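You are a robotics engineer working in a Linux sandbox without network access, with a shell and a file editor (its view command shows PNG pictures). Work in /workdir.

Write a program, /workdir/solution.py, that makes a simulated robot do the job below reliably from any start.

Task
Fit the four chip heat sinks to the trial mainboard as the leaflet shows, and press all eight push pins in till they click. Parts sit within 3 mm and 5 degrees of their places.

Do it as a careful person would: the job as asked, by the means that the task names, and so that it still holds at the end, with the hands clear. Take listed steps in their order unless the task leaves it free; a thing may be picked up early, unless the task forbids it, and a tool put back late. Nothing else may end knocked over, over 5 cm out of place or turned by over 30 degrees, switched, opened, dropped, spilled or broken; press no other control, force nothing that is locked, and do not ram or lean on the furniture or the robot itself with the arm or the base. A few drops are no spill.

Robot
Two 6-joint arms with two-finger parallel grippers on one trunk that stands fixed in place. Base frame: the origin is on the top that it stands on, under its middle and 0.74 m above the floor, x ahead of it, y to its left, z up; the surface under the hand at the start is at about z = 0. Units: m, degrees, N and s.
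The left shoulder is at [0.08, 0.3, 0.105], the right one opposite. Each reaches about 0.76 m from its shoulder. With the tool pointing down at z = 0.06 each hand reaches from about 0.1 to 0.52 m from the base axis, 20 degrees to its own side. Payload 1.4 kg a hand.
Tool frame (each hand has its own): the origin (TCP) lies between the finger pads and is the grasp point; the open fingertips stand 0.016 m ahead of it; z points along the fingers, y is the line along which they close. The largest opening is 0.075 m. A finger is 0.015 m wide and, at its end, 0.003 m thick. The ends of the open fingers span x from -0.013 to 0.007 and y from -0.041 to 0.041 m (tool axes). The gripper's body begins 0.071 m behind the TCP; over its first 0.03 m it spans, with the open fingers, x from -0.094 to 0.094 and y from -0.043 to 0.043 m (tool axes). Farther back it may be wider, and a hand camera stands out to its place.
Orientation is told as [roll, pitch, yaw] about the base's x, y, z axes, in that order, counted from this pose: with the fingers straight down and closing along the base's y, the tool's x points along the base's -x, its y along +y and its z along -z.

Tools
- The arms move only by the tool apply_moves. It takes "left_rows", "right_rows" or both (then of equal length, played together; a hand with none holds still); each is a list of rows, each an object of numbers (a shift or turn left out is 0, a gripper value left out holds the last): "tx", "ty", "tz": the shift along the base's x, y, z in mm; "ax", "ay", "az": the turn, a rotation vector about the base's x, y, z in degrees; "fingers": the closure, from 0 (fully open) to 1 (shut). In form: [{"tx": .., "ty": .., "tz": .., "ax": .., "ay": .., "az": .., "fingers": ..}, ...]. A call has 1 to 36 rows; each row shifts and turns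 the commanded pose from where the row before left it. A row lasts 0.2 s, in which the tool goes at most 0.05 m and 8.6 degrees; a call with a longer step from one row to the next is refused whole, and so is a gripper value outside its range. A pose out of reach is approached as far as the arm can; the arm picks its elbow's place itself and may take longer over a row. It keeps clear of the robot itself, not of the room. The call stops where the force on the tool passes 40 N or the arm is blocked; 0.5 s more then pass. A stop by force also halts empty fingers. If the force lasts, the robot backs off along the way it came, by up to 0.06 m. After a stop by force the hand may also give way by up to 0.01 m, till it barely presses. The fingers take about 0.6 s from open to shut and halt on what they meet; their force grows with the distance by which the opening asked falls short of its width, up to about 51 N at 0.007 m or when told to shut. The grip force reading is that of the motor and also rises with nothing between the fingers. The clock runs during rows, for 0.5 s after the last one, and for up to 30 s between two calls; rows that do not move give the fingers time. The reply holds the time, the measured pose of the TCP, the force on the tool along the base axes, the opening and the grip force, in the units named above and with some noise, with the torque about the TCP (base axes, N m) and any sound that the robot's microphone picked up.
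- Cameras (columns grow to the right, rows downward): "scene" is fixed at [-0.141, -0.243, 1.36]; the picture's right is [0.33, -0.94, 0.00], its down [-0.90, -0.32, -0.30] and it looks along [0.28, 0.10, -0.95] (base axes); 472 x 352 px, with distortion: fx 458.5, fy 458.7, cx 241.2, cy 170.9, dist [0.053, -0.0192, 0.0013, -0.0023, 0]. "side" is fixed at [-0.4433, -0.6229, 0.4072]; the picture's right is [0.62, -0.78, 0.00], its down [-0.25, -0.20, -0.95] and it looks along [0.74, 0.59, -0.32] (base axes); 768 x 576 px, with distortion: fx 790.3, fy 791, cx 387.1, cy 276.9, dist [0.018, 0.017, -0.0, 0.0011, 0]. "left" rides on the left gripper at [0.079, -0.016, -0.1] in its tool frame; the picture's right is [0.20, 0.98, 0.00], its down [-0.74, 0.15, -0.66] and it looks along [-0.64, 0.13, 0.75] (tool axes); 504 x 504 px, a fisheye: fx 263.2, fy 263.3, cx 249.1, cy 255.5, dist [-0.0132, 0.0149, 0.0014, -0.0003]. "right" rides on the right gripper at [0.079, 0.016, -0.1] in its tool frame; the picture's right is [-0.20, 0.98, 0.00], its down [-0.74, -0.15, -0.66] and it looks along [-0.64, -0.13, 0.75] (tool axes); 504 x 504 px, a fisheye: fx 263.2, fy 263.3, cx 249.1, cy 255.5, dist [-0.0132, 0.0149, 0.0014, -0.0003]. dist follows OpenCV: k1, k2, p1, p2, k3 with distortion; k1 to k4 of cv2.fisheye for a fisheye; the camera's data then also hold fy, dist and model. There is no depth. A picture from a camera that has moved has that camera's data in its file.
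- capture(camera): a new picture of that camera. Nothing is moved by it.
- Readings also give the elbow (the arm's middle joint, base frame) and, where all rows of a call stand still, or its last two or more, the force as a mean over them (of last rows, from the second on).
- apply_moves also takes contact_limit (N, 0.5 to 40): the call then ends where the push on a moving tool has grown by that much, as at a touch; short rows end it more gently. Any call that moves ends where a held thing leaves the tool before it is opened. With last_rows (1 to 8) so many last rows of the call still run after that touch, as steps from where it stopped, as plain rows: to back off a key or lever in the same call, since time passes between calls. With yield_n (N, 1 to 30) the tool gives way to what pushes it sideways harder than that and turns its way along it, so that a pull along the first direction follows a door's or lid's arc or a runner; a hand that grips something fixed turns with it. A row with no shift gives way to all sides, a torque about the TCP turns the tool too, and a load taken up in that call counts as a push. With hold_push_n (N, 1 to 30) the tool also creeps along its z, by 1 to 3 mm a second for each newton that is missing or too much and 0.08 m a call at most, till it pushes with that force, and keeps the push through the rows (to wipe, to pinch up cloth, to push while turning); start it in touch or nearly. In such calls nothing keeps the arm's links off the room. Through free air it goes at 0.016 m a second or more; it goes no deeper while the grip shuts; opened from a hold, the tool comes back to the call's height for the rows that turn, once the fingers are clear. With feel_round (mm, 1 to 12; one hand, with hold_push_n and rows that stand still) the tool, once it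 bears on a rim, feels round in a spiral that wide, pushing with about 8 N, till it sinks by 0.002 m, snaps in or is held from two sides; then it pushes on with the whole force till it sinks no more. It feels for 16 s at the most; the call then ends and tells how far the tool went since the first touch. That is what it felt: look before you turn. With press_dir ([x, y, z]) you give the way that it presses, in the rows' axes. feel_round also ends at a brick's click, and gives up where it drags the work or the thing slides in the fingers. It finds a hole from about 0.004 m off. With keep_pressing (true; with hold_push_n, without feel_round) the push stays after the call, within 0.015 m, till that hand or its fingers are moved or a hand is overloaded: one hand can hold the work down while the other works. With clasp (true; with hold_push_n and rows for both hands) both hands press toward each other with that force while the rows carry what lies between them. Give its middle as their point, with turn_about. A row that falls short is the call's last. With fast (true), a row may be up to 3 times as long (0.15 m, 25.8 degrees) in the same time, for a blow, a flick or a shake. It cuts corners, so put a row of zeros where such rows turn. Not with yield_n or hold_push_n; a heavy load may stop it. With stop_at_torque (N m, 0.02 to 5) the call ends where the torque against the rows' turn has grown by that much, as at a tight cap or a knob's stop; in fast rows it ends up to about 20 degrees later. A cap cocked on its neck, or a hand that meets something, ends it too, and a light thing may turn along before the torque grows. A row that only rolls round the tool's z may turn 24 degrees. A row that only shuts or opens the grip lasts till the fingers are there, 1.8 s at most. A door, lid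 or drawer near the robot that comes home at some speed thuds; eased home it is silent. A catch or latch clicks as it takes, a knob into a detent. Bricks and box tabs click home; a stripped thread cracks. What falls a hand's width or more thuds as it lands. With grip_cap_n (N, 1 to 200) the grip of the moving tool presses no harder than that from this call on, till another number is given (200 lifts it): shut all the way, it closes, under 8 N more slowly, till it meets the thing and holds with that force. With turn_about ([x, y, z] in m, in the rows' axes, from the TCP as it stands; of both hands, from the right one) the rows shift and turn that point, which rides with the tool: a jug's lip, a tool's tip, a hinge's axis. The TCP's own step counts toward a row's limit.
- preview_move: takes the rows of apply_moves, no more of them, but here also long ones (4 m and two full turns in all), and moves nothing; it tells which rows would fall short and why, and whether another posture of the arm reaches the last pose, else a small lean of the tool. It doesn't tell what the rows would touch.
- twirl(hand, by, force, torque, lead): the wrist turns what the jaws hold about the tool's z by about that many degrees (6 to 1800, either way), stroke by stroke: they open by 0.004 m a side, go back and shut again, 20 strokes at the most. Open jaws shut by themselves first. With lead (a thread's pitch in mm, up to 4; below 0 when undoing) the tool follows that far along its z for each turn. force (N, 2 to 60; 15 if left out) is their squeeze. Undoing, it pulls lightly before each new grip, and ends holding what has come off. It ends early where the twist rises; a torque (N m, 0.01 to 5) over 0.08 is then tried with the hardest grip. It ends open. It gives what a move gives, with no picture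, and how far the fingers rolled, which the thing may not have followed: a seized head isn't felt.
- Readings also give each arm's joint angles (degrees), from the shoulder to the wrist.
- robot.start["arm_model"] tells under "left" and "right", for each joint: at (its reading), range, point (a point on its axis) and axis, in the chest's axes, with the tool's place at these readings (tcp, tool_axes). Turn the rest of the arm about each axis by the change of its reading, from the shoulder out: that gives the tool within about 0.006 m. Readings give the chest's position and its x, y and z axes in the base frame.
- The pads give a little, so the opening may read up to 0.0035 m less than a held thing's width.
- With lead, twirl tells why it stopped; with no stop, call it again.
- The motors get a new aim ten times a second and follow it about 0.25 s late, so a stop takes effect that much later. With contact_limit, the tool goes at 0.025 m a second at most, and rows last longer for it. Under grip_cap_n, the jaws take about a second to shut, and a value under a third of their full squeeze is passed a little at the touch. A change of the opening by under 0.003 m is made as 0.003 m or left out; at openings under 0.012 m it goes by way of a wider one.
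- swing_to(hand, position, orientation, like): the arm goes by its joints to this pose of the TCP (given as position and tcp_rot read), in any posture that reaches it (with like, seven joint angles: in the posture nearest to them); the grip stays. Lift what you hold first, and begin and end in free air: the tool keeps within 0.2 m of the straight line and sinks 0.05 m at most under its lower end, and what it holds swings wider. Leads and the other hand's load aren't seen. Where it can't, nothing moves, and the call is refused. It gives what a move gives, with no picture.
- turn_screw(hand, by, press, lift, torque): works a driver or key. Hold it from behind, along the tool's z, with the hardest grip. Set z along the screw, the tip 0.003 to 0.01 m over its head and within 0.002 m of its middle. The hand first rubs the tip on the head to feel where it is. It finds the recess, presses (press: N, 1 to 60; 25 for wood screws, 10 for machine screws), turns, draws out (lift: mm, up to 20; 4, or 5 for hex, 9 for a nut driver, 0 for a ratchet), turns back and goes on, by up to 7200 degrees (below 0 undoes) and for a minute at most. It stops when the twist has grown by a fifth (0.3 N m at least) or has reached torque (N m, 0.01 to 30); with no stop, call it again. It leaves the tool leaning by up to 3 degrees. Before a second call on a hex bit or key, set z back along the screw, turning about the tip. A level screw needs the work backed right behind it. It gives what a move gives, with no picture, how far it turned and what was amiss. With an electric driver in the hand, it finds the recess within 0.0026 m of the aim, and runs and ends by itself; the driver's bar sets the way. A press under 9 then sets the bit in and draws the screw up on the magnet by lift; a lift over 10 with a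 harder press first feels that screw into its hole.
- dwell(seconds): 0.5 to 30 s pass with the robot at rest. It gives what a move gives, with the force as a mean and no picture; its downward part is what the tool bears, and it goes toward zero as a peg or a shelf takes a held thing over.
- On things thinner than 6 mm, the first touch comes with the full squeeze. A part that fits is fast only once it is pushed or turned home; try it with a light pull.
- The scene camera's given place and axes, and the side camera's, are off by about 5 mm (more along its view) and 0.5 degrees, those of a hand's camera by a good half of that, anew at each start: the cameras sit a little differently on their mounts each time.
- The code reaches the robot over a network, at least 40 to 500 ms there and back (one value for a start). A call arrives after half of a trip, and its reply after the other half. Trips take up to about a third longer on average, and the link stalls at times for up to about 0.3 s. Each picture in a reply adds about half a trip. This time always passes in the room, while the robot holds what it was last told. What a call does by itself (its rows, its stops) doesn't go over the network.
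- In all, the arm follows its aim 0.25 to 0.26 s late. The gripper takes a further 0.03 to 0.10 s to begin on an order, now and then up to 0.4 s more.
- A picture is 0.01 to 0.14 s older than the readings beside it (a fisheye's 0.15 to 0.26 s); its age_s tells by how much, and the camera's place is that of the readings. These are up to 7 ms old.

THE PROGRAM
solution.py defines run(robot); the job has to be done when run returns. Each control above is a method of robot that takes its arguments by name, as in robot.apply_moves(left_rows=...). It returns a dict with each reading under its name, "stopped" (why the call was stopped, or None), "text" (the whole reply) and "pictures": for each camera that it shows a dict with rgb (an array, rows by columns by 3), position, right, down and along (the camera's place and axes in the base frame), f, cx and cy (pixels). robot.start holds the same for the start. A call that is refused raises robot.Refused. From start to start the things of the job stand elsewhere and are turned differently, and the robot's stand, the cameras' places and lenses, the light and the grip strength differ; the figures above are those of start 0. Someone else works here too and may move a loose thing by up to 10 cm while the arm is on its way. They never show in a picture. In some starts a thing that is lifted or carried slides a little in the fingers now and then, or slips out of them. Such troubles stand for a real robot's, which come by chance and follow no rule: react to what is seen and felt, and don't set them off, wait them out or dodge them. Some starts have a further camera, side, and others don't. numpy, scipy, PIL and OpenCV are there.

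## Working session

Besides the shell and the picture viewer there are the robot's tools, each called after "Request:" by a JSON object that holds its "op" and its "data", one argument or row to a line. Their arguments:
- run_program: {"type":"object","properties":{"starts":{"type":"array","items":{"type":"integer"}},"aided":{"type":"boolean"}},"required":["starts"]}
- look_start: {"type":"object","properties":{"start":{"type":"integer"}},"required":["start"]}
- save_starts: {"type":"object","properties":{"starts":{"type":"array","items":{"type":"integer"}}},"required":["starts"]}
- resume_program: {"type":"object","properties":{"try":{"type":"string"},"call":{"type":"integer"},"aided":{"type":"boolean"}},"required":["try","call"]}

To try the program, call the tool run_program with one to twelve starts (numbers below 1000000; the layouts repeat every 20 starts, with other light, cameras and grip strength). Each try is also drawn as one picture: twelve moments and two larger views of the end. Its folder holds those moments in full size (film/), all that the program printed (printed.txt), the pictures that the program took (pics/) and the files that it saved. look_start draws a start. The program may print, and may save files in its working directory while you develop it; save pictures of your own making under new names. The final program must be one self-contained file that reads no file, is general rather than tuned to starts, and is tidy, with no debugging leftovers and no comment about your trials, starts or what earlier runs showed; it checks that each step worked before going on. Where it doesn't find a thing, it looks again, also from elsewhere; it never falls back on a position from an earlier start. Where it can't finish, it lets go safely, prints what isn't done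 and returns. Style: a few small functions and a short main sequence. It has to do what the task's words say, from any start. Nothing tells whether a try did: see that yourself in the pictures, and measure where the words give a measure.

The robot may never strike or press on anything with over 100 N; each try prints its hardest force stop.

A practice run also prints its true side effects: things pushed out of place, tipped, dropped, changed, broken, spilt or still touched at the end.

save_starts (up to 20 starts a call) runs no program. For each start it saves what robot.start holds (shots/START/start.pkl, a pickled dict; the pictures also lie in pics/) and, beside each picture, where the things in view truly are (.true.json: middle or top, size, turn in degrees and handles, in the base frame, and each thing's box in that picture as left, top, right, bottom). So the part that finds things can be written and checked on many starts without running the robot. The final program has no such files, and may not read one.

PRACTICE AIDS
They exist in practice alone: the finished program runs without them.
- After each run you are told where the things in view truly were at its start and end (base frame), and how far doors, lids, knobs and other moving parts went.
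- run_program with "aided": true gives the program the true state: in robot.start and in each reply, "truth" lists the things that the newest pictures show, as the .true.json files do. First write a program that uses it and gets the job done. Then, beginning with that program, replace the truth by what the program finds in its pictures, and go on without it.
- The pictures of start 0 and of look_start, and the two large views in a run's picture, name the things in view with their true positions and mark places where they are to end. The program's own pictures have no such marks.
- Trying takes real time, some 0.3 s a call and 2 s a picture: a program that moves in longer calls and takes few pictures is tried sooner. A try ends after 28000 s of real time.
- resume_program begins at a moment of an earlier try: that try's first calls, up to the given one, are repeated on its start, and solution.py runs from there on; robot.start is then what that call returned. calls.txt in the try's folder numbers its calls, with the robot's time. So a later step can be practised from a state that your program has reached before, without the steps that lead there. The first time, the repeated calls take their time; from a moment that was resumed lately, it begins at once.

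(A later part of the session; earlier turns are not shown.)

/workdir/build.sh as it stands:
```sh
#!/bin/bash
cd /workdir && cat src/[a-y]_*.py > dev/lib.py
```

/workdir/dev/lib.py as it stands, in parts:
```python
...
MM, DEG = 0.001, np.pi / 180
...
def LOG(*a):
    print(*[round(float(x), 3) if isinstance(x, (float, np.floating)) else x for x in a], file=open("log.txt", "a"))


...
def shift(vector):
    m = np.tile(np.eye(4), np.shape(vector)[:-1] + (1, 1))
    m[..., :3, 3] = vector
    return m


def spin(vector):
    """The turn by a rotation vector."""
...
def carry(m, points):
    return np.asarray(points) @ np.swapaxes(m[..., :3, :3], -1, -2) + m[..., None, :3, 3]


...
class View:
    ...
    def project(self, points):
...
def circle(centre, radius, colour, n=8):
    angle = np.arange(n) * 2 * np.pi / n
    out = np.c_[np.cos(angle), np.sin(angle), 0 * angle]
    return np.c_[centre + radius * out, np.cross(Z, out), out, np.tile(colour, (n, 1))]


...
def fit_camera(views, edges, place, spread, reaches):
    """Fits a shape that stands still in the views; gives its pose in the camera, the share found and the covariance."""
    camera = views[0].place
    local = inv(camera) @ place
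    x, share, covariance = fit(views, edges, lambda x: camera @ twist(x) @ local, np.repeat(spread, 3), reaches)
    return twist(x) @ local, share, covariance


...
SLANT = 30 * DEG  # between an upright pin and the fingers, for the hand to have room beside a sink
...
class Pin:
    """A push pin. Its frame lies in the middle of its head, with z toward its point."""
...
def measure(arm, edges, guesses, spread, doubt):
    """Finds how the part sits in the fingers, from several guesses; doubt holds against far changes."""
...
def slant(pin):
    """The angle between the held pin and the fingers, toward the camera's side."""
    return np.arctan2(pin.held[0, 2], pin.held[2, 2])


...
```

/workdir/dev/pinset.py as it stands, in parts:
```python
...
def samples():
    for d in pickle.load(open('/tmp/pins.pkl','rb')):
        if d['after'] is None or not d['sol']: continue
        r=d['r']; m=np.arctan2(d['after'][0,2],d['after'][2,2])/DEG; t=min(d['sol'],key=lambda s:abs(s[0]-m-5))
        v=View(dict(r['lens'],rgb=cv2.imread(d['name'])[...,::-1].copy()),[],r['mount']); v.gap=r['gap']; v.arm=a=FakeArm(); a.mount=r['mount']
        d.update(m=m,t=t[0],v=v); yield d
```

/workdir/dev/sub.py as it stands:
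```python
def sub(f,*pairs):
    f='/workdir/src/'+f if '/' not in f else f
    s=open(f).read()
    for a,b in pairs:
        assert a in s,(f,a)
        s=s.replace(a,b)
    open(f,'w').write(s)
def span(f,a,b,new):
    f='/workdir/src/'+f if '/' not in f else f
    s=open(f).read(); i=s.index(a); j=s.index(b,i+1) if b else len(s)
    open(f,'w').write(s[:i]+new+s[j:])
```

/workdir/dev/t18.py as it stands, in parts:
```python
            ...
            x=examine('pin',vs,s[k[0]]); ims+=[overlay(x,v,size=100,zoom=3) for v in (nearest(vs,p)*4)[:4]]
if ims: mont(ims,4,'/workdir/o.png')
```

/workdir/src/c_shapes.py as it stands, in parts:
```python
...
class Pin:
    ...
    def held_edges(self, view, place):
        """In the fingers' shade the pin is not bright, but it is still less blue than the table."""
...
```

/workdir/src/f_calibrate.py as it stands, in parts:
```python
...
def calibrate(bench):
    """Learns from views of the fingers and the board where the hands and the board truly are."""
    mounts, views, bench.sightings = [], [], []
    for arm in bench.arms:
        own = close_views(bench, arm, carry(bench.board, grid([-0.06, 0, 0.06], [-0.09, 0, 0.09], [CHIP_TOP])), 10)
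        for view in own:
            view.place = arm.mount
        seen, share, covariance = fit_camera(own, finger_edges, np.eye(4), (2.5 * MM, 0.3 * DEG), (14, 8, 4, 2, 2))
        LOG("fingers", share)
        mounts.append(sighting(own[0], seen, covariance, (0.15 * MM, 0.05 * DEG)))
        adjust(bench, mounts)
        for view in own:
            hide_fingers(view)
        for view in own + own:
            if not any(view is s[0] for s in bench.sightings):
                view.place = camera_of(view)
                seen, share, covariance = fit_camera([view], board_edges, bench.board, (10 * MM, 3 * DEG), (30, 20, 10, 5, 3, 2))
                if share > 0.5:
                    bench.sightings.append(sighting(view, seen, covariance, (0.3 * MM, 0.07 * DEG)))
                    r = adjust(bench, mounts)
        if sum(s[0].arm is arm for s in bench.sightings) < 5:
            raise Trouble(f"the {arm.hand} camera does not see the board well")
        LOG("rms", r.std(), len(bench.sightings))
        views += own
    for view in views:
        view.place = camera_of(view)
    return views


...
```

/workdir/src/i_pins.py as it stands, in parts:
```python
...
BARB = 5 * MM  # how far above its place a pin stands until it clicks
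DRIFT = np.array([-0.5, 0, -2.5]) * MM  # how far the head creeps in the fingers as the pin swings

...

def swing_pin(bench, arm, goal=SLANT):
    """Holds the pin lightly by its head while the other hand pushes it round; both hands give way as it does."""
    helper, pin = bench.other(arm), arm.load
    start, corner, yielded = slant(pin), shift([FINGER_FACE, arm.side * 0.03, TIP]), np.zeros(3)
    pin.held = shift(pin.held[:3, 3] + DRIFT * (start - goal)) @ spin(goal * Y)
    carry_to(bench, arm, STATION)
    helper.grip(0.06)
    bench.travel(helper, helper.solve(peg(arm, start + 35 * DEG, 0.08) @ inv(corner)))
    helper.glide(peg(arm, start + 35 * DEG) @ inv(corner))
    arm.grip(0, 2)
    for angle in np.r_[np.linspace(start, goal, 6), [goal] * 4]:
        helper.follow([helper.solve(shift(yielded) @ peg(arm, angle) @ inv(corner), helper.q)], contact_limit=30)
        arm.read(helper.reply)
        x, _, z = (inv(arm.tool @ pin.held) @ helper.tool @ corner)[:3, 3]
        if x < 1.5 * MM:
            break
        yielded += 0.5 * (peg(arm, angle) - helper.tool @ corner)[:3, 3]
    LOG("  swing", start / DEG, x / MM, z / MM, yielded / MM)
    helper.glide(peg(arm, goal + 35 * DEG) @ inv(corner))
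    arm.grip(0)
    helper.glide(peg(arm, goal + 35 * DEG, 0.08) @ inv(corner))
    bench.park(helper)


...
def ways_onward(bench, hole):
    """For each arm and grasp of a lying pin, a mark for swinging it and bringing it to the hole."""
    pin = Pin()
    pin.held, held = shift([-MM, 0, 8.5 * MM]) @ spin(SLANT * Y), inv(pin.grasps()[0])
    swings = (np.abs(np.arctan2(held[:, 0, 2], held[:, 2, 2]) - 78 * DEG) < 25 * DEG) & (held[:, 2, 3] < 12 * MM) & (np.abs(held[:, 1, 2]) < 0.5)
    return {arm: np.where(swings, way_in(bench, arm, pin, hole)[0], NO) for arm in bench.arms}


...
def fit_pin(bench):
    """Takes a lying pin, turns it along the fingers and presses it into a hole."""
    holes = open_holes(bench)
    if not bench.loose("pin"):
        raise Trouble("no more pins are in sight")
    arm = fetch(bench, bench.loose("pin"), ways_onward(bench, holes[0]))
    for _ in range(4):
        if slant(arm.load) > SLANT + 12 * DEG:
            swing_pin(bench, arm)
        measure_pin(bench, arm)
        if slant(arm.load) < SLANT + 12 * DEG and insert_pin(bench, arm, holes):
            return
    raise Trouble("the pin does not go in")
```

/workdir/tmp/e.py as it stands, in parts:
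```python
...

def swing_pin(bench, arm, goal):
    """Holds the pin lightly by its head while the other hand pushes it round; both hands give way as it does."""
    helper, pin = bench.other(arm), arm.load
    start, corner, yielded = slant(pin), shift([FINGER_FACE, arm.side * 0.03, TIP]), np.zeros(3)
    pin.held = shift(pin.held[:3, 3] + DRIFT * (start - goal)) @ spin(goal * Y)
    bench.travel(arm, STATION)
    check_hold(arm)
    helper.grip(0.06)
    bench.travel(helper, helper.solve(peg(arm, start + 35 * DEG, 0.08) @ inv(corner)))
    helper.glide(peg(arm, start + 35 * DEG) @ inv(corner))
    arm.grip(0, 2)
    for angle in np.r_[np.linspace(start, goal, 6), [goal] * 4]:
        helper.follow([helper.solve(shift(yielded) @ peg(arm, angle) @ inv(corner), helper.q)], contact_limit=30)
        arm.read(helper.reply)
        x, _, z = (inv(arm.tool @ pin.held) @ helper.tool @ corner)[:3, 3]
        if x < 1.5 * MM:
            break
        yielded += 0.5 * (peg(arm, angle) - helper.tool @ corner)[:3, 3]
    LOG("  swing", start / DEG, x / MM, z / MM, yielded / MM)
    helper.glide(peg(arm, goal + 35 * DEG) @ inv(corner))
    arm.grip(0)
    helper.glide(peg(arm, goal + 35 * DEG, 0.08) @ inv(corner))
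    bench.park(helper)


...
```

```bash
cd /workdir && cat dev/t49.py dev/pinset.py dev/t43.py dev/sol_whole.py dev/cs.sh; ls -la /tmp/pins.pkl; cat dev/final.py; df -h /workdir | tail -1
```

```text
from pinset import *
lib.LOG=lambda *a:None
S=[d for d in samples() if not d['run'].startswith('069')]
m=[];t=[];H=[]
for d in S:
    v=d['v']; a=v.arm; a.tool=np.eye(4); a.load=p=Pin(); p.held=d['before']; a.look=lambda:v
    guesses = shift(p.held[:3, 3]) @ spin(np.outer(np.radians([-15, 0, 15, 30, 50, 80]), Y))
    try: measure(a,p.held_edges,guesses,np.r_[1.5 * MM, 0.2 * MM, 1.5 * MM, 0.5 * DEG, 15 * DEG, 0.5 * DEG], 0.02)
    except Trouble: print('trouble')
    m.append(slant(p)/DEG); t.append(d['t']); H.append(np.r_[p.held[:3,3],p.held[:3,3]-d['before'][:3,3]]/MM)
    if abs(m[-1]-t[-1])>4: print(d['run'],d['n'],round(m[-1]),d['t'],round(d['m']),H[-1])
m,t=np.array(m),np.array(t); e=m-t
print(*[f"{a}-{b}: {e[(t>=a)&(t<b)].mean():.1f}±{e[(t>=a)&(t<b)].std():.1f}" for a,b in ((10,27),(27,32),(32,37),(37,43),(43,60))],np.mean(H,0),np.std(H,0),t.mean(),t.std())
import sys,re; sys.path+=['/workdir/dev','/workdir']
from whole import *
def samples():
    for d in pickle.load(open('/tmp/pins.pkl','rb')):
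        if d['after'] is None or not d['sol']: continue
        r=d['r']; m=np.arctan2(d['after'][0,2],d['after'][2,2])/DEG; t=min(d['sol'],key=lambda s:abs(s[0]-m-5))
        v=View(dict(r['lens'],rgb=cv2.imread(d['name'])[...,::-1].copy()),[],r['mount']); v.gap=r['gap']; v.arm=a=FakeArm(); a.mount=r['mount']
        d.update(m=m,t=t[0],v=v); yield d
import sys,re; sys.path+=['/workdir/dev','/workdir']
from whole import *
data=[]
for run in sorted(glob.glob('/workdir/runs/05[5-9]_start*')+glob.glob('/workdir/runs/06[0-9]_start*')):
    try: vs=list(views_of(run))
    except Exception as e: continue
    for v,w in zip(vs,vs[1:]):
        if 'measure_pin' in v.r['by'] and v.r['truth']:
            a=v.arm; exp=carry(a.tool@a.load.held,[(POINT-HEAD)/2*Z])[0]
            c=[x for x in v.r['truth'] if 'pin' in x['name'] and norm(np.array(x['centre'])-exp)<0.03]
            if not c: continue
            al=np.radians(np.arange(-10,100,0.25)); e=abs(np.arccos(-(a.tool@spin(np.outer(al,Y)))[:,2,2])/DEG-c[0]['tilt'])
            sol=[(x/DEG,e[k]) for k,x in enumerate(al[1:-1],1) if e[k]<=min(e[k-1],e[k+1])]
            after=w.r['load'].held if w.r['load'] and w.r['load'].kind=='pin' else None
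            v.rgb=None
            data.append(dict(run=run[-11:],n=v.r['n'],hand=a.hand,sol=sol,after=after,before=a.load.held,name=v.name,r=v.r,c=c[0]))
pickle.dump(data,open('/tmp/pins.pkl','wb'))
for d in data:
    if d['after'] is not None:
        m=np.arctan2(d['after'][0,2],d['after'][2,2])/DEG; t=min(d['sol'],key=lambda s:abs(s[0]-m-5))
        d['m'],d['t']=m,t[0]
out={}
for d in data:
    if 't' in d: out.setdefault((d['run'],d['hand'][0]),[]).append(f"{d['m']:.0f}/{d['t']:.0f}")
for k,v in out.items(): print(*k,*v)
import sys; sys.path.insert(0,'/workdir/dev')
import whole
def run(robot): whole.go(robot)
#!/bin/bash
# very compact: only the lines that show something unusual
r=$1; shift
for s in "$@"; do echo "=== $s"; python /workdir/dev/cl.py ${r}_start$s | cut -c1-${W:-200} | awk 'NR==1 || /TROUBLE|search|cut short|Trace|Error|board!/ || / m-/ || / m0\./ || (/ins / && (!/\*$/ || gsub(/\|/,"|")>2)) || (/seat/ && (gsub(/\|/,"|")>1 || !/ok/)) {print}' | uniq | head -${N:-30}; echo "picks: $(grep -c '^pick' /workdir/runs/${r}_start$s/log.txt) sinks: $(grep -c '^seat' /workdir/runs/${r}_start$s/log.txt) inserts: $(grep -c '^insert' /workdir/runs/${r}_start$s/log.txt)"; done
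-rw-r--r-- 1 agent agent 2783408 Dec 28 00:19 /tmp/pins.pkl
"""Builds the self-contained program from src: the same code without its log lines."""
import re,glob,ast,sys
s=''.join(open(f).read() for f in sorted(glob.glob('/workdir/src/[a-y]_*.py')))
s=re.sub(r'def LOG\(.*?\n.*?\n\n\n','',s,count=1)
s=re.sub(r'(?m)^ *(if [^\n]*: )?LOG\([^\n]*\n','',s)
s=s.replace('            before = self.told\n','').replace('ok = arm.settle','arm.settle').replace('r = adjust(bench, mounts)','adjust(bench, mounts)')
s=s.replace('''        x = x - np.linalg.solve(weighted @ j + np.eye(len(x)), weighted @ r)
    return misses(x)''','''        x = x - np.linalg.solve(weighted @ j + np.eye(len(x)), weighted @ r)
    misses(x)''')
s=re.sub(r'\n+(# -{20,})',r'\n\n\n\1',s); s=s.rstrip('\n')+'\n'
assert 'LOG' not in s and 'open(' not in s.replace('.open(','')
ast.parse(s); open(sys.argv[1],'w').write(s); print(s.count('\n'),'lines')
/dev/vda        252G  6.0G   76G   8% /
```

```bash
cd /workdir && ./build.sh && cat > dev/t50.py <<'EOF'
from pinset import *
lib.LOG=lambda *a:None
S=[d for d in samples() if not d['run'].startswith('069')]
def trial(name,angles,doubt,drift,twice=False,sp=15):
    m=[];t=[];H=[];bad=0
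    for d in S:
        v=d['v']; a=v.arm; a.tool=np.eye(4); a.load=p=Pin(); p.held=d['before'].copy(); a.look=lambda:v
        swung=abs(slant(p)-30*DEG)<1e-4
        if swung: p.held[:3,3]+=np.array(drift)*MM
        spread=np.r_[1.5 * MM, 0.2 * MM, 1.5 * MM, 0.5 * DEG, sp * DEG, 0.5 * DEG]
        guesses = shift(p.held[:3, 3]) @ spin(np.outer(np.radians(angles), Y))
        try: measure(a,p.held_edges,guesses,spread, doubt)
        except Trouble: bad+=1
        m.append(slant(p)/DEG); t.append(d['t'])
    m,t=np.array(m),np.array(t); e=m-t
    print(name,bad,*[f"{a}-{b}: {e[(t>=a)&(t<b)].mean():.1f}±{e[(t>=a)&(t<b)].std():.1f}" for a,b in ((10,27),(27,32),(32,37),(37,43),(43,60))],'>4:',(abs(e)>4).sum(),'>7:',(abs(e)>7).sum(),len(e),flush=True)
    return e
if __name__=='__main__':
    trial('now',[-15,0,15,30,50,80],0.02,[0,0,0])
    trial('nodrift',[-15,0,15,30,50,80],0.02,[0.5,0,1.9])
    trial('fine',[-15,0,10,20,28,36,44,52,65,80],0.02,[0,0,0])
    trial('fine nodrift',[-15,0,10,20,28,36,44,52,65,80],0.02,[0.5,0,1.9])
    trial('fine nodrift -',[-15,0,10,20,28,36,44,52,65,80],0.02,[-0.7,0,1.9])
EOF
cd dev && time python t50.py
```

```text
now 0 10-27: 0.5±1.8 27-32: -0.6±2.5 32-37: -0.9±2.4 37-43: -1.7±3.0 43-60: -2.2±4.0 >4: 29 >7: 7 212
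nodrift 0 10-27: 0.9±1.7 27-32: -0.3±2.1 32-37: -1.0±2.4 37-43: -1.5±2.8 43-60: -2.2±4.0 >4: 25 >7: 6 212
fine 0 10-27: 0.4±1.7 27-32: -0.1±2.0 32-37: -1.2±3.1 37-43: -1.8±2.6 43-60: -2.2±3.9 >4: 27 >7: 9 212
fine nodrift 0 10-27: 1.3±1.7 27-32: 0.1±2.0 32-37: -1.2±2.5 37-43: -2.3±3.0 43-60: -2.2±3.9 >4: 28 >7: 6 212
fine nodrift - 0 10-27: 1.8±1.7 27-32: 1.0±1.7 32-37: 0.3±2.1 37-43: -0.9±2.7 43-60: -1.9±4.0 >4: 17 >7: 4 212
real	2m30.097s
user	2m29.493s
sys	0m0.664s
```

```bash
cd /workdir/dev && cat > t51.py <<'EOF'
from pinset import *
lib.LOG=lambda *a:None
S=[d for d in samples() if not d['run'].startswith('069')]
tiles=[]
for d in S:
    v=d['v']; a=v.arm; a.tool=np.eye(4); a.load=p=Pin(); p.held=d['before'].copy(); a.look=lambda:v
    swung=abs(slant(p)-30*DEG)<1e-4
    if swung: p.held[:3,3]+=np.array([-0.7,0,1.9])*MM
    b=p.held.copy()
    spread=np.r_[1.5 * MM, 0.2 * MM, 1.5 * MM, 0.5 * DEG, 15 * DEG, 0.5 * DEG]
    guesses = shift(p.held[:3, 3]) @ spin(np.outer(np.radians([-15,0,10,20,28,36,44,52,65,80]), Y))
    measure(a,p.held_edges,guesses,spread,0.02)
    m=slant(p)/DEG
    if abs(m-d['t'])>4:
        print(d['run'],d['n'],d['hand'],swung,round(m),d['t'],[round(s[0]) for s in d['sol']],(b[:3,3]/MM).round(1),(p.held[:3,3]/MM).round(1))
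        im=cv2.imread(d['name']); c=v.project(carry(p.held,[12*MM*Z]))[0].astype(int); k=4
        x0,y0=c[0]-45,c[1]-45
        t=cv2.resize(im[y0:y0+90,x0:x0+90],None,fx=k,fy=k,interpolation=cv2.INTER_CUBIC)
        for uv in v.project(carry(p.held,p.held_edges(v,p.held)[:,:3])): cv2.circle(t,(((uv-[x0,y0])+0.5)*k).astype(int).tolist(),1,(0,0,255),-1)
        cv2.putText(t,f"{m:.0f}/{d['t']:.0f}",(4,20),0,0.7,(0,255,255),2); tiles.append(t)
tiles=tiles[:15]
while len(tiles)%5: tiles.append(0*tiles[0])
cv2.imwrite('/workdir/o.png',np.vstack([np.hstack(tiles[k:k+5]) for k in range(0,len(tiles),5)]))
EOF
python t51.py
```

```text
055_start47 442 left False 33 37.75 [14, 38] [-0.8 -0.1 10. ] [-0.8 -0.1  9.8]
055_start49 735 right True 31 35.75 [36] [-3.   0.  10.1] [-2.3 -0.1 11.3]
057_start51 700 left True 38 32.5 [4, 32] [-3.3  0.  10.4] [-3.7  0.1 11.3]
057_start53 610 right True 30 34.5 [34] [-4.6  0.  10.9] [-3.6  0.1 12.9]
060_start54 455 right True 24 33.75 [34] [-2.8  0.  10.4] [-1.4 -0.2 10.7]
060_start56 694 left False 36 42.25 [20, 42] [ 0.6 -0.1  9.9] [-2.  -0.1 10.3]
062_start57 845 right True 32 26.75 [12, 27] [-2.7  0.  12.5] [-2.2 -0.1 12.8]
062_start58 491 left True 33 28.75 [29] [-2.5  0.  10.9] [-2.   0.1 12.4]
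063_start59 469 left True 31 38.75 [-6, 39] [-2.2  0.  10.1] [-1.3 -0.1 11.4]
063_start59 714 right False 32 41.25 [8, 41] [-0.2 -0.   9.4] [-1.7  0.  10.1]
063_start61 356 right True 33 28.75 [29] [-4.2  0.  11.2] [-3.8 -0.2 12.5]
063_start62 373 right True 29 34.75 [35] [-3.6  0.  10. ] [-2.6 -0.1 11.2]
065_start63 668 right True 36 32.0 [32] [-3.8  0.  10.6] [-2.9 -0.1 12.5]
065_start64 567 left True 16 11.5 [12] [-4.   0.  12.1] [-1.   0.2 14.3]
067_start69 345 right True 25 29.75 [30] [-3.1  0.  12.8] [-1.8 -0.2 13.3]
067_start69 449 left False 50 54.25 [-4, 54] [-1.1 -0.   9.5] [-2.9 -0.2  9.7]
067_start69 726 right False 34 47.25 [29, 47] [ 0.7  0.  10.3] [-1.3  0.1 10.5]
```

View /workdir/o.png

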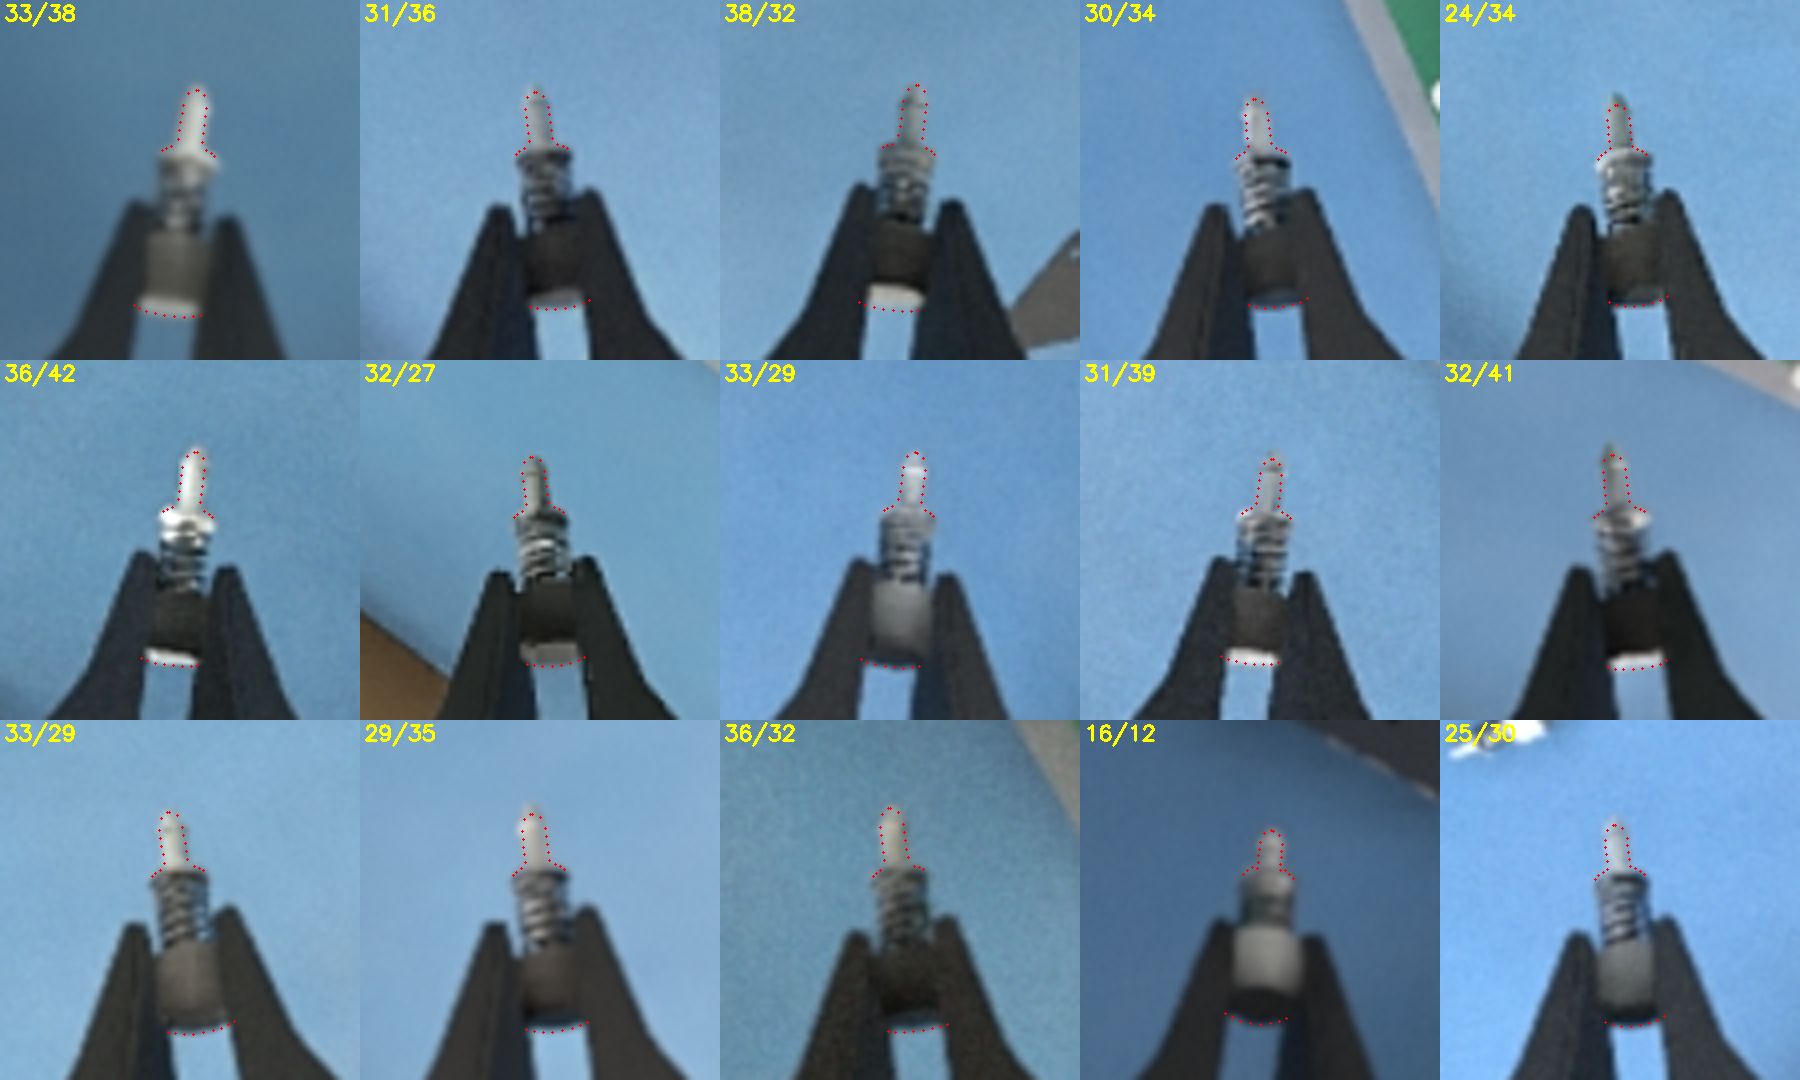

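```bash
cd /workdir && python - <<'EOF'
import sys; sys.path.insert(0,'dev')
from sub import *
sub('src/i_pins.py',
 ("DRIFT = np.array([-0.5, 0, -2.5]) * MM","DRIFT = np.array([-1.0, 0, -0.4]) * MM"),
 ("def swing_pin(bench, arm, goal=SLANT):","def swing_pin(bench, arm, goal):"),
 ("np.radians([-15, 0, 15, 30, 50, 80])","np.radians([-15, 0, 10, 20, 28, 36, 44, 52, 65, 80])"),
 ("shift([-MM, 0, 8.5 * MM])","shift([-1.5 * MM, 0, 10 * MM])"),
 ("""    for _ in range(4):
        if slant(arm.load) > SLANT + 12 * DEG:
            swing_pin(bench, arm)
""","""    for less in np.radians([2, 8, 10, 14]):
        if slant(arm.load) > SLANT + 12 * DEG:
            swing_pin(bench, arm, SLANT - less)
"""))
sub('src/f_calibrate.py',("""        seen, share, covariance = fit_camera(own, finger_edges, np.eye(4), (2.5 * MM, 0.3 * DEG), (14, 8, 4, 2, 2))
        LOG("fingers", share)
""","""        seen, _, covariance = fit_camera(own, finger_edges, np.eye(4), (2.5 * MM, 0.3 * DEG), (14, 8, 4, 2, 2))
        LOG("fingers", _)
"""))
EOF
./build.sh && cp dev/sol_whole.py solution.py && cat dev/whole.py | head -120
```

```text
import sys; sys.path+=['/workdir/dev','/workdir']
from exp import *
import gzip, copy, traceback
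def save(b,n):
    c=copy.copy(b); c.robot=None; c.sightings=[]; c.arms=[copy.copy(a) for a in b.arms]
    for a in c.arms: a.robot=None
    pickle.dump(c,gzip.open(f'ck_{n}.gz','wb',1))
def restore(f):
    b=pickle.load(gzip.open(f,'rb')); b.__dict__.setdefault('failed',[]); b.__dict__.setdefault('rack',[]); b.rack=b.rack if np.shape(b.rack)==CELLS else paint(b.rack); b.__dict__.setdefault('brown',np.zeros(CELLS,int))
    for a in b.arms: a.__dict__.setdefault('casts',[])
    return b
def go(robot,run=None,call=0):
    robot=Tap(robot); robot.n=call
    b=restore(f'/workdir/runs/{run}/ck_{call}.gz') if run else Bench(robot)
    b.robot=robot
    for a in b.arms: a.robot=robot; a.__dict__.setdefault('aim_known',True)
    record(b,robot)
    def once(r): lib.Bench=Bench; return b
    lib.Bench=once
    for name in ('clear_board','fit_sink','fit_pin','stand_back'):
        def wrap(f=getattr(lib,name),name=name):
            def g(*a):
                save(b,robot.n); LOG('==',name,*a[1:],'call',robot.n,'cpu',round(time.process_time())); return f(*a)
            return g
        setattr(lib,name,wrap())
    lib.print=lambda *a,**k: print(*a,**k) if 'file' in k else out.append(' '.join(map(str,a)))
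    out=[]
    try: lib.run(robot)
    except Exception: LOG(traceback.format_exc()); out.append(traceback.format_exc()[-150:])
    print(len(out)-1,'troubles;',out[-1])
def cks(r): return sorted(glob.glob(f'/workdir/runs/{r}/ck_*.gz'),key=lambda s:int(s.split('_')[-1][:-3]))
def first_views(r):
    """The bench after the first look round, its overviews, and its hand views (calibration + first survey)."""
    from t1 import pic
    b=restore(cks(r)[0]); vs=[]; arms={a.hand:a for a in b.arms}
    for v in views_of('/workdir/runs/'+r):
        by=v.r['by']; a=arms[v.r['hand']]
        if 'board_views' in by or 'calibrate' in by:
            e=a.errors; a.errors=0*e; q=v.r['q']-a.bend(v.r['q']); a.errors=e
            v.place=a.chain(q+a.bend(q))[0]@a.mount
        elif by[0]!='survey' or v.r['things']: break
        v.arm.mount=a.mount; vs.append(hide_fingers(v))
    return b,[View(pic(f),[]) for f in sorted(glob.glob(f'/workdir/runs/{r}/pics/*_scene.png'))[1:3]],vs
```

Request:
{"op": "run_program", "data": {
  "starts": [66,86,89,70,71,72],
  "aided": true
}}

```text
start 66: the program ran to its end; ended at 2092 s after 1118 calls; force stops 0; side effects: none; picture: runs/070_start66/film.png
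truly, at the start (base frame, m): chip heat sink middle [0.123, 0.435, 0.013], turned 131.0 degrees; chip heat sink middle [0.353, 0.571, 0.009], turned -85.0 degrees; chip heat sink middle [0.277, 0.459, 0.012], turned 117.0 degrees; chip heat sink middle [0.185, 0.226, 0.008], turned -111.0 degrees; push pin middle [0.117, -0.025, 0.004], turned 28.0 degrees; push pin middle [0.179, 0.001, 0.004], turned 158.0 degrees; push pin middle [0.563, 0.073, 0.004], turned -10.0 degrees; push pin middle [0.244, 0.176, 0.004], turned -23.0 degrees; push pin middle [0.439, -0.09, 0.004], turned 158.0 degrees; push pin middle [0.357, 0.075, 0.005], turned 41.0 degrees; push pin middle [0.252, 0.04, 0.004], turned 26.0 degrees; push pin middle [0.381, 0.013, 0.004], turned 80.0 degrees; carton middle [0.48, -0.255, 0.045], turned 0.0 degrees; trial mainboard leaflet middle [0.587, 0.364, 0.133], turned -80.0 degrees; carton middle [0.607, -0.35, 0.51], turned -90.0 degrees
truly, at the end (base frame, m): chip heat sink middle [0.4, 0.308, 0.026], turned 90.0 degrees; chip heat sink middle [0.402, 0.19, 0.022], turned 90.0 degrees; chip heat sink middle [0.318, 0.314, 0.025], turned 89.0 degrees; chip heat sink middle [0.32, 0.196, 0.021], turned -90.0 degrees; push pin middle [0.32, 0.283, 0.021], turned -104.0 degrees; push pin middle [0.409, 0.27, 0.021], turned -105.0 degrees; push pin middle [0.406, 0.223, 0.021], turned 82.0 degrees; push pin middle [0.316, 0.345, 0.021], turned -45.0 degrees; push pin middle [0.398, 0.157, 0.021], turned 90.0 degrees; push pin middle [0.391, 0.346, 0.021], turned -75.0 degrees; push pin middle [0.32, 0.238, 0.021], turned 73.0 degrees; carton middle [0.48, 0.775, 0.045], turned 0.0 degrees
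2 troubles; All four sinks are seated and all eight pins have clicked.

start 86: the program ran to its end; ended at 1543 s after 879 calls; force stops 0; side effects: none; picture: runs/070_start86/film.png
truly, at the start (base frame, m): chip heat sink middle [0.123, 0.435, 0.013], turned 131.0 degrees; chip heat sink middle [0.353, 0.571, 0.009], turned -85.0 degrees; chip heat sink middle [0.277, 0.459, 0.012], turned 117.0 degrees; chip heat sink middle [0.185, 0.226, 0.008], turned -111.0 degrees; push pin middle [0.117, -0.025, 0.004], turned 28.0 degrees; push pin middle [0.179, 0.001, 0.004], turned 158.0 degrees; push pin middle [0.563, 0.073, 0.004], turned -10.0 degrees; push pin middle [0.244, 0.176, 0.004], turned -23.0 degrees; push pin middle [0.439, -0.09, 0.004], turned 158.0 degrees; push pin middle [0.357, 0.075, 0.005], turned 41.0 degrees; push pin middle [0.252, 0.04, 0.004], turned 26.0 degrees; push pin middle [0.381, 0.013, 0.004], turned 80.0 degrees; carton middle [0.48, -0.255, 0.045], turned 0.0 degrees; trial mainboard leaflet middle [0.587, 0.364, 0.133], turned -80.0 degrees; carton middle [0.607, -0.35, 0.51], turned -90.0 degrees
truly, at the end (base frame, m): chip heat sink middle [0.4, 0.308, 0.026], turned 90.0 degrees; chip heat sink middle [0.402, 0.19, 0.022], turned -90.0 degrees; chip heat sink middle [0.318, 0.314, 0.025], turned 90.0 degrees; chip heat sink middle [0.32, 0.196, 0.021], turned -90.0 degrees; push pin middle [0.32, 0.283, 0.021], turned 44.0 degrees; push pin middle [0.409, 0.27, 0.021], turned -107.0 degrees; push pin middle [0.406, 0.223, 0.021], turned 75.0 degrees; push pin middle [0.316, 0.345, 0.021], turned -45.0 degrees; push pin middle [0.32, 0.154, 0.021], turned -112.0 degrees; push pin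 middle [0.398, 0.157, 0.021], turned -150.0 degrees; push pin middle [0.391, 0.346, 0.021], turned 157.0 degrees; push pin middle [0.32, 0.238, 0.021], turned 97.0 degrees; carton middle [0.48, 0.775, 0.045], turned 0.0 degrees
1 troubles; All four sinks are seated and all eight pins have clicked.

start 89: the program ran to its end; ended at 1459 s after 793 calls; force stops 0; side effects: none; picture: runs/070_start89/film.png
truly, at the start (base frame, m): chip heat sink middle [0.439, 0.178, 0.013], turned -44.0 degrees; chip heat sink middle [0.212, 0.334, 0.009], turned 43.0 degrees; chip heat sink middle [0.565, 0.359, 0.012], turned 135.0 degrees; chip heat sink middle [0.317, 0.216, 0.008], turned 34.0 degrees; push pin middle [0.481, -0.092, 0.004], turned -17.0 degrees; push pin middle [0.183, -0.328, 0.004], turned 96.0 degrees; push pin middle [0.259, -0.142, 0.004], turned 33.0 degrees; push pin middle [0.444, -0.214, 0.004], turned 142.0 degrees; push pin middle [0.213, -0.276, 0.004], turned -97.0 degrees; push pin middle [0.256, -0.397, 0.004], turned 125.0 degrees; push pin middle [0.302, -0.158, 0.004], turned -54.0 degrees; push pin middle [0.436, -0.142, 0.007], turned -58.0 degrees; carton middle [0.48, -0.505, 0.045], turned 0.0 degrees; carton middle [0.48, 0.525, 0.045], turned 0.0 degrees; trial mainboard leaflet middle [0.62, -0.06, 0.133], turned -93.0 degrees
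truly, at the end (base frame, m): chip heat sink middle [0.4, 0.058, 0.026], turned -90.0 degrees; chip heat sink middle [0.402, -0.06, 0.022], turned -90.0 degrees; chip heat sink middle [0.318, 0.064, 0.025], turned 91.0 degrees; chip heat sink middle [0.32, -0.054, 0.021], turned -90.0 degrees; push pin middle [0.32, 0.033, 0.021], turned -76.0 degrees; push pin middle [0.316, 0.095, 0.021], turned 166.0 degrees; push pin middle [0.406, -0.027, 0.021], turned 68.0 degrees; push pin middle [0.398, -0.093, 0.021], turned -126.0 degrees; push pin middle [0.409, 0.02, 0.021], turned -75.0 degrees; push pin middle [0.32, -0.096, 0.021], turned 106.0 degrees; push pin middle [0.32, -0.012, 0.021], turned 83.0 degrees; push pin middle [0.391, 0.096, 0.021], turned 75.0 degrees; carton middle [0.48, 0.525, 0.045], turned 0.0 degrees; carton middle [0.48, 0.755, 0.045], turned 0.0 degrees; carton middle [0.48, -0.505, 0.045], turned 0.0 degrees
0 troubles; All four sinks are seated and all eight pins have clicked.

start 70: the program ran to its end; ended at 1528 s after 802 calls; force stops 0; side effects: none; picture: runs/070_start70/film.png
truly, at the start (base frame, m): chip heat sink middle [0.529, 0.284, 0.013], turned 57.0 degrees; chip heat sink middle [0.346, 0.247, 0.009], turned -36.0 degrees; chip heat sink middle [0.167, 0.146, 0.012], turned -145.0 degrees; chip heat sink middle [0.19, 0.039, 0.008], turned -50.0 degrees; push pin middle [0.33, -0.383, 0.004], turned -61.0 degrees; push pin middle [0.255, -0.182, 0.004], turned 89.0 degrees; push pin middle [0.467, 0.011, 0.008], turned -13.0 degrees; push pin middle [0.469, -0.344, 0.004], turned -26.0 degrees; push pin middle [0.242, -0.308, 0.004], turned -104.0 degrees; push pin middle [0.283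, -0.023, 0.015], turned -180.0 degrees; push pin middle [0.442, -0.219, 0.004], turned 28.0 degrees; push pin middle [0.386, -0.203, 0.004], turned 64.0 degrees; carton middle [0.48, -0.505, 0.045], turned 0.0 degrees; carton middle [0.48, 0.525, 0.045], turned 0.0 degrees; trial mainboard leaflet middle [0.615, 0.003, 0.133], turned -93.0 degrees
truly, at the end (base frame, m): chip heat sink middle [0.4, 0.058, 0.026], turned -90.0 degrees; chip heat sink middle [0.402, -0.06, 0.022], turned -90.0 degrees; chip heat sink middle [0.318, 0.064, 0.025], turned 90.0 degrees; chip heat sink middle [0.32, -0.054, 0.021], turned -90.0 degrees; push pin middle [0.32, -0.096, 0.021], turned 150.0 degrees; push pin middle [0.406, -0.027, 0.021], turned 106.0 degrees; push pin middle [0.32, 0.033, 0.021], turned -97.0 degrees; push pin middle [0.409, 0.02, 0.021], turned -75.0 degrees; push pin middle [0.316, 0.095, 0.021], turned -172.0 degrees; push pin middle [0.391, 0.096, 0.021], turned -115.0 degrees; push pin middle [0.32, -0.012, 0.022], turned 120.0 degrees; push pin middle [0.398, -0.093, 0.021], turned -112.0 degrees; carton middle [0.48, 0.525, 0.045], turned 0.0 degrees; carton middle [0.48, -0.505, 0.045], turned 0.0 degrees; carton middle [0.48, 0.755, 0.045], turned 0.0 degrees
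0 troubles; All four sinks are seated and all eight pins have clicked.

start 71: the program ran to its end; ended at 1883 s after 908 calls; force stops 0; side effects: none; picture: runs/070_start71/film.png
truly, at the start (base frame, m): chip heat sink middle [0.439, 0.273, 0.013], turned 158.0 degrees; chip heat sink middle [0.101, 0.129, 0.009], turned -74.0 degrees; chip heat sink middle [0.396, 0.391, 0.012], turned 131.0 degrees; chip heat sink middle [0.336, 0.256, 0.008], turned -86.0 degrees; push pin middle [0.175, -0.207, 0.004], turned -10.0 degrees; push pin middle [0.261, -0.275, 0.004], turned 80.0 degrees; push pin middle [0.269, -0.143, 0.004], turned -122.0 degrees; push pin middle [0.432, -0.327, 0.004], turned -126.0 degrees; push pin middle [0.172, -0.148, 0.004], turned 125.0 degrees; push pin middle [0.172, -0.071, 0.004], turned -63.0 degrees; push pin middle [0.482, -0.034, 0.004], turned -153.0 degrees; push pin middle [0.216, -0.308, 0.004], turned -102.0 degrees; carton middle [0.48, -0.455, 0.045], turned 0.0 degrees; carton middle [0.48, 0.575, 0.045], turned 0.0 degrees; trial mainboard leaflet middle [0.628, 0.06, 0.133], turned -89.0 degrees
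truly, at the end (base frame, m): chip heat sink middle [0.4, 0.108, 0.026], turned 90.0 degrees; chip heat sink middle [0.402, -0.01, 0.022], turned -90.0 degrees; chip heat sink middle [0.318, 0.114, 0.025], turned 90.0 degrees; chip heat sink middle [0.32, -0.004, 0.021], turned 90.0 degrees; push pin middle [0.32, 0.083, 0.021], turned -166.0 degrees; push pin middle [0.406, 0.023, 0.021], turned 143.0 degrees; push pin middle [0.409, 0.07, 0.021], turned -165.0 degrees; push pin middle [0.32, 0.038, 0.021], turned 52.0 degrees; push pin middle [0.316, 0.145, 0.021], turned -174.0 degrees; push pin middle [0.391, 0.146, 0.021], turned -120.0 degrees; push pin middle [0.32, -0.046, 0.021], turned -129.0 degrees; push pin middle [0.398, -0.043, 0.021], turned -99.0 degrees; carton middle [0.48, 0.575, 0.045], turned 0.0 degrees; carton middle [0.48, -0.455, 0.045], turned 0.0 degrees
0 troubles; All four sinks are seated and all eight pins have clicked.

start 72: the program ran to its end; ended at 1815 s after 821 calls; force stops 0; side effects: none; picture: runs/070_start72/film.png
truly, at the start (base frame, m): chip heat sink middle [0.369, -0.029, 0.013], turned -32.0 degrees; chip heat sink middle [0.498, 0.097, 0.009], turned -177.0 degrees; chip heat sink middle [0.171, -0.182, 0.012], turned 166.0 degrees; chip heat sink middle [0.176, -0.041, 0.008], turned 152.0 degrees; push pin middle [0.251, -0.421, 0.004], turned -74.0 degrees; push pin middle [0.216, -0.373, 0.004], turned 137.0 degrees; push pin middle [0.419, -0.392, 0.007], turned -119.0 degrees; push pin middle [0.494, -0.383, 0.004], turned -58.0 degrees; push pin middle [0.264, -0.477, 0.004], turned 27.0 degrees; push pin middle [0.291, -0.625, 0.004], turned 92.0 degrees; push pin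 middle [0.503, -0.236, 0.004], turned -5.0 degrees; push pin middle [0.31, -0.418, 0.004], turned 10.0 degrees; carton middle [0.48, 0.275, 0.045], turned 0.0 degrees; trial mainboard leaflet middle [0.624, -0.24, 0.133], turned -90.0 degrees; carton middle [0.48, 0.505, 0.045], turned 0.0 degrees; slide-on fan middle [0.468, 0.72, 0.042], turned -90.0 degrees
truly, at the end (base frame, m): chip heat sink middle [0.4, -0.192, 0.026], turned -90.0 degrees; chip heat sink middle [0.402, -0.31, 0.022], turned -90.0 degrees; chip heat sink middle [0.318, -0.186, 0.025], turned -90.0 degrees; chip heat sink middle [0.32, -0.304, 0.021], turned 90.0 degrees; push pin middle [0.316, -0.155, 0.021], turned 135.0 degrees; push pin middle [0.409, -0.23, 0.021], turned 76.0 degrees; push pin middle [0.391, -0.154, 0.021], turned -172.0 degrees; push pin middle [0.32, -0.346, 0.021], turned -91.0 degrees; push pin middle [0.398, -0.343, 0.021], turned -143.0 degrees; push pin middle [0.32, -0.217, 0.021], turned -75.0 degrees; push pin middle [0.406, -0.277, 0.021], turned 105.0 degrees; push pin middle [0.32, -0.262, 0.021], turned 120.0 degrees; carton middle [0.48, 0.505, 0.045], turned 0.0 degrees; slide-on fan middle [0.468, 0.72, 0.042], turned -90.0 degrees; fin pack middle [0.373, 0.845, 0.01], turned -90.0 degrees; carton middle [0.48, -0.755, 0.045], turned 0.0 degrees
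2 troubles; All four sinks are seated and all eight pins have clicked.
```

```bash
cd /workdir && dev/cs.sh 070 66 86 89 70 71 72
```

```text
=== 66
picks: 18 sinks: 5 inserts: 9
=== 86
 rms0.68/10 rms0.67/20 rack0.53 Fpi:0.95 Fpi:0.93 Fpi:0.91 Fpi:0.91 Fpi:0.86 Fpi:0.86 Fpi:0.83 Fpi:0.76 Fbl:0.76 Fgo:0.69 Fbl:0.64 Fsi:0.54
 pick black l #18 m2.0 @129,435,0 s0.89/0.86 h49:-1.8,20.8 seat m2.5 ih0.79(-0.8,-1.4,0°) |L2.9 ih0.79(-0.0,-0.1,-0°) |(1.2,-0.1)L2.7 ih0.81(-0.1,0.1,-0°) |L3.4 ih0.80(0.1,-0.1,0°) |L-1.2 ok0.67(0.1,-
  ins m1.8 @31,96 e112 |10.7 |10.6 |11.0 |11.0 |10.9 |8.2 4.7 2.7/14N -1.1/16N*
  ins m3.3 @-44,95 e112 |10.4 |10.4 |7.7 4.2 3.0/13N -0.9/16N*
TROUBLE the pin part is no longer where it was
search ['pin'] [ 0.12 -0.02 0.01] Fpi:0.80
 pick pin l #390 m0.7 @356,64,9 s0.97/0.71 d-0.8,0.2,1.7 h8:-1.6,12.1 sw100 ih1.00 P17°(-0.8,12.3)
 pick pin l #644 m0.4 @384,-0,6 s1.00/0.73 h30:1.7,12.0 SET m3.3 @205,-35
picks: 16 sinks: 5 inserts: 8
=== 89
 rms0.83/10 rms0.78/20 rack0.12 rack0.47 Fpi:0.95 Fpi:0.94 Fpi:0.92 Fpi:0.91 Fpi:0.91 Fpi:0.88 Fpi:0.83 Fpi:0.87 Fbl:0.67 Fgo:0.72 Fbl:0.43 Fsi:0.57
  ins m2.6 @-44,95 e52 |9.8~5 8.3 |9.3 8.4/12N |5.1 2.9 -2.5/12N*
  ins m3.7 @38,-93 e85 |8.9 8.2/13N |8.6 8.0/13N |4.5 2.7 1.3/13N -3.1/15N*
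picks: 15 sinks: 4 inserts: 8
=== 70
 A4 rms0.59/10 rms0.68/20 rack0.50 Fpi:0.92 Fpi:0.90 Fpi:0.88 Fpi:0.88 Fpi:0.87 Fpi:0.86 Fpi:0.94
picks: 16 sinks: 4 inserts: 8
=== 71
 rms0.63/10 rms0.69/20 A4 rack0.17 rack0.50 Fpi:0.90 Fpi:0.90 Fpi:0.86 Fpi:0.86 Fpi:0.83 Fpi:0.83 Fpi:0.81 Fpi:0.81 Fbl:0.67 Fgo:0.67
search ['blue'] None Fbl:0.61
 pick silver l #84 m3.5 @338,254,2 s0.71/0.68 d0.8,-0.4,-2.0 h33:0.1,19.3 seat m3.7 ih0.77(-0.3,-0.2,-0°) |L2.7 ih0.77(0.3,-0.8,0°) |L-0.4 ok0.75(-0.0,-0.9,0.2,1°)
  ins m2.6 @31,96 e84 |10.1 |10.1 |7.2 4.4 3.5/13N 2.6/17N -1.0/20N*
  ins m2.6 @-40,33 e63 |9.2 8.4 |9.2 8.3/12N |6.8 3.4 1.1/12N -3.2/17N*
  ins m3.3 @-40,-96 e62 |9.2 8.8/13N |10.1 |5.0 3.9 2.3/12N -2.2/16N*
picks: 15 sinks: 4 inserts: 8
=== 72
 rms0.54/10 rms0.63/20 A4 rack0.59 Fpi:0.94 Fpi:0.92 Fpi:0.92 Fpi:0.91 Fpi:0.90 Fpi:0.89 Fpi:0.83
TROUBLE the gold part is no longer where it was
search ['gold'] [ 0.49 0.1 -0. ] Fgo:0.71
 pick blue r #186 m1.7 @170,-181,1 s0.81/0.72 d-0.6,0.1,-1.9 h35:-1.3,19.1 seat m-0.6 ih0.76(0.2,-0.3,1°) |L-0.2 ok0.60(-0.5,0.2,0.6,1°)
cut short
TROUBLE the right arm was stopped on its way
search ['pin'] [ 0.32 -0.07 0.18] Fpi:0.81
  ins m3.3 @38,-93 e95 |8.7 8.3/13N |9.5 8.6/13N |6.2 3.2 2.1/12N -2.2/16N*
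picks: 17 sinks: 4 inserts: 8Traceback (most recent call last):
  File "/workdir/dev/cl.py", line 31, in <module>
    elif k=='insert': out+=f'\n  ins m{n[0]:.1f} @{n[1]:.0f},{n[2]:.0f} e{n[5]:.0f}'
                                                                          ~^^^
IndexError: list index out of range
```

```bash
cd /workdir && grep -n -B6 -A3 -E 'TROUBLE' runs/070_start66/log.txt | cut -c1-170; echo; grep -n -B8 -A12 'cut short' runs/070_start72/log.txt | cut -c1-170; ls runs/070_start70 | head -40 | tr '\n' ' '
```

```text
70-  lined True [-0.16 -0.11  7.84]
71-  lowered [ 1.87 -0.62  2.58] [1.1, -1.1, 13.3]
72-  in hand 0.786 [ 0.01  0.01  0.03 -0.08  0.27 -0.08]
73-  board 0.878 [ 0.31 -0.37  0.43 -0.14  0.01  0.02]
74-  lined True [0.25 0.02 8.49]
75-  lowered [-0.68 -0.02  2.33] [2.9, 0.8, 12.8]
76:TROUBLE the gold sink does not go down between its guides
77-== stand_back call 351 cpu 107
78-set down 3.7 [240. -35.   0.]
79-  down [-0.86  1.42  1.13] [1.1, -0.5, 3.5]
--
252-  held 0.009 [-2.08  0.   11.62]
253-anchor True [-1.4  -0.8  -0.7   0.08  0.18 -0.2 ]
254-  swing 85.047 -2.249 21.667 [-0.39  4.39 -5.74]
255-  in hand 1.0 [  2.34  -0.21   1.28   0.59 -15.11  -0.22]
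256-  pin 0 12.886 [-0.74 -0.21 12.5 ]
257-insert -99.0 [ 38. -93.] [nan nan nan nan nan nan]
258:TROUBLE the hand has no room at a hole with the pin held like this
259-== stand_back call 956 cpu 206
260-set down 2.866 [205.   -35.    20.11]
261-  down [-0.69 -0.41 -0.37] [0.1, 0.3, 0.8]

121-  press [-1.38 -0.39  3.78] [0.8, 0.5, 10.1] 0 [-0.36  0.4   0.14]
122-  press [-2.09 -0.7  -0.45] [0.7, 0.9, 13.4] 1 [-0.25  0.55 -0.15]
123-== fit_pin call 381 cpu 97
124-pick pin right 312 2.457 [ 224.72 -378.25    6.65]
125-anchor True [-2.    0.8  -0.8   0.22  0.35  0.03]
126-  spot 1.0 0.848 [ 0.24 -0.05  0.03  0.28  0.32  0.32]
127-  down [-0.15 -0.28  0.15] [1.3, -0.6, 4.8]
128-  held 0.009 [-2.14  0.   11.33]
129:cut short
130-TROUBLE the right arm was stopped on its way
131-== stand_back call 395 cpu 100
132-anchor False [ 0.    0.7   1.7   0.29  0.06 -0.1 ]
133-search ['pin'] [ 0.32 -0.07  0.18]
134-anchor True [-2.1  -0.4  -1.9  -0.02  0.28 -0.36]
135-anchor True [ 0.    0.5   1.9   0.19 -0.05 -0.  ]
136-found pin 0.813 [431.52 -76.33   6.05] [-0.75 -0.65 -0.11]
137-== clear_board call 416 cpu 106
138-== fit_sink black call 416 cpu 106
139-== fit_sink gold call 416 cpu 106
140-== fit_sink blue call 416 cpu 106
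141-== fit_sink silver call 416 cpu 106
calls.txt ck_181.gz ck_223.gz ck_248.gz ck_271.gz ck_302.gz ck_325.gz ck_381.gz ck_435.gz ck_486.gz ck_536.gz ck_600.gz ck_649.gz ck_726.gz ck_799.gz film film.png log.txt pics printed.txt rec.pkl solution.py tap.txt 
```

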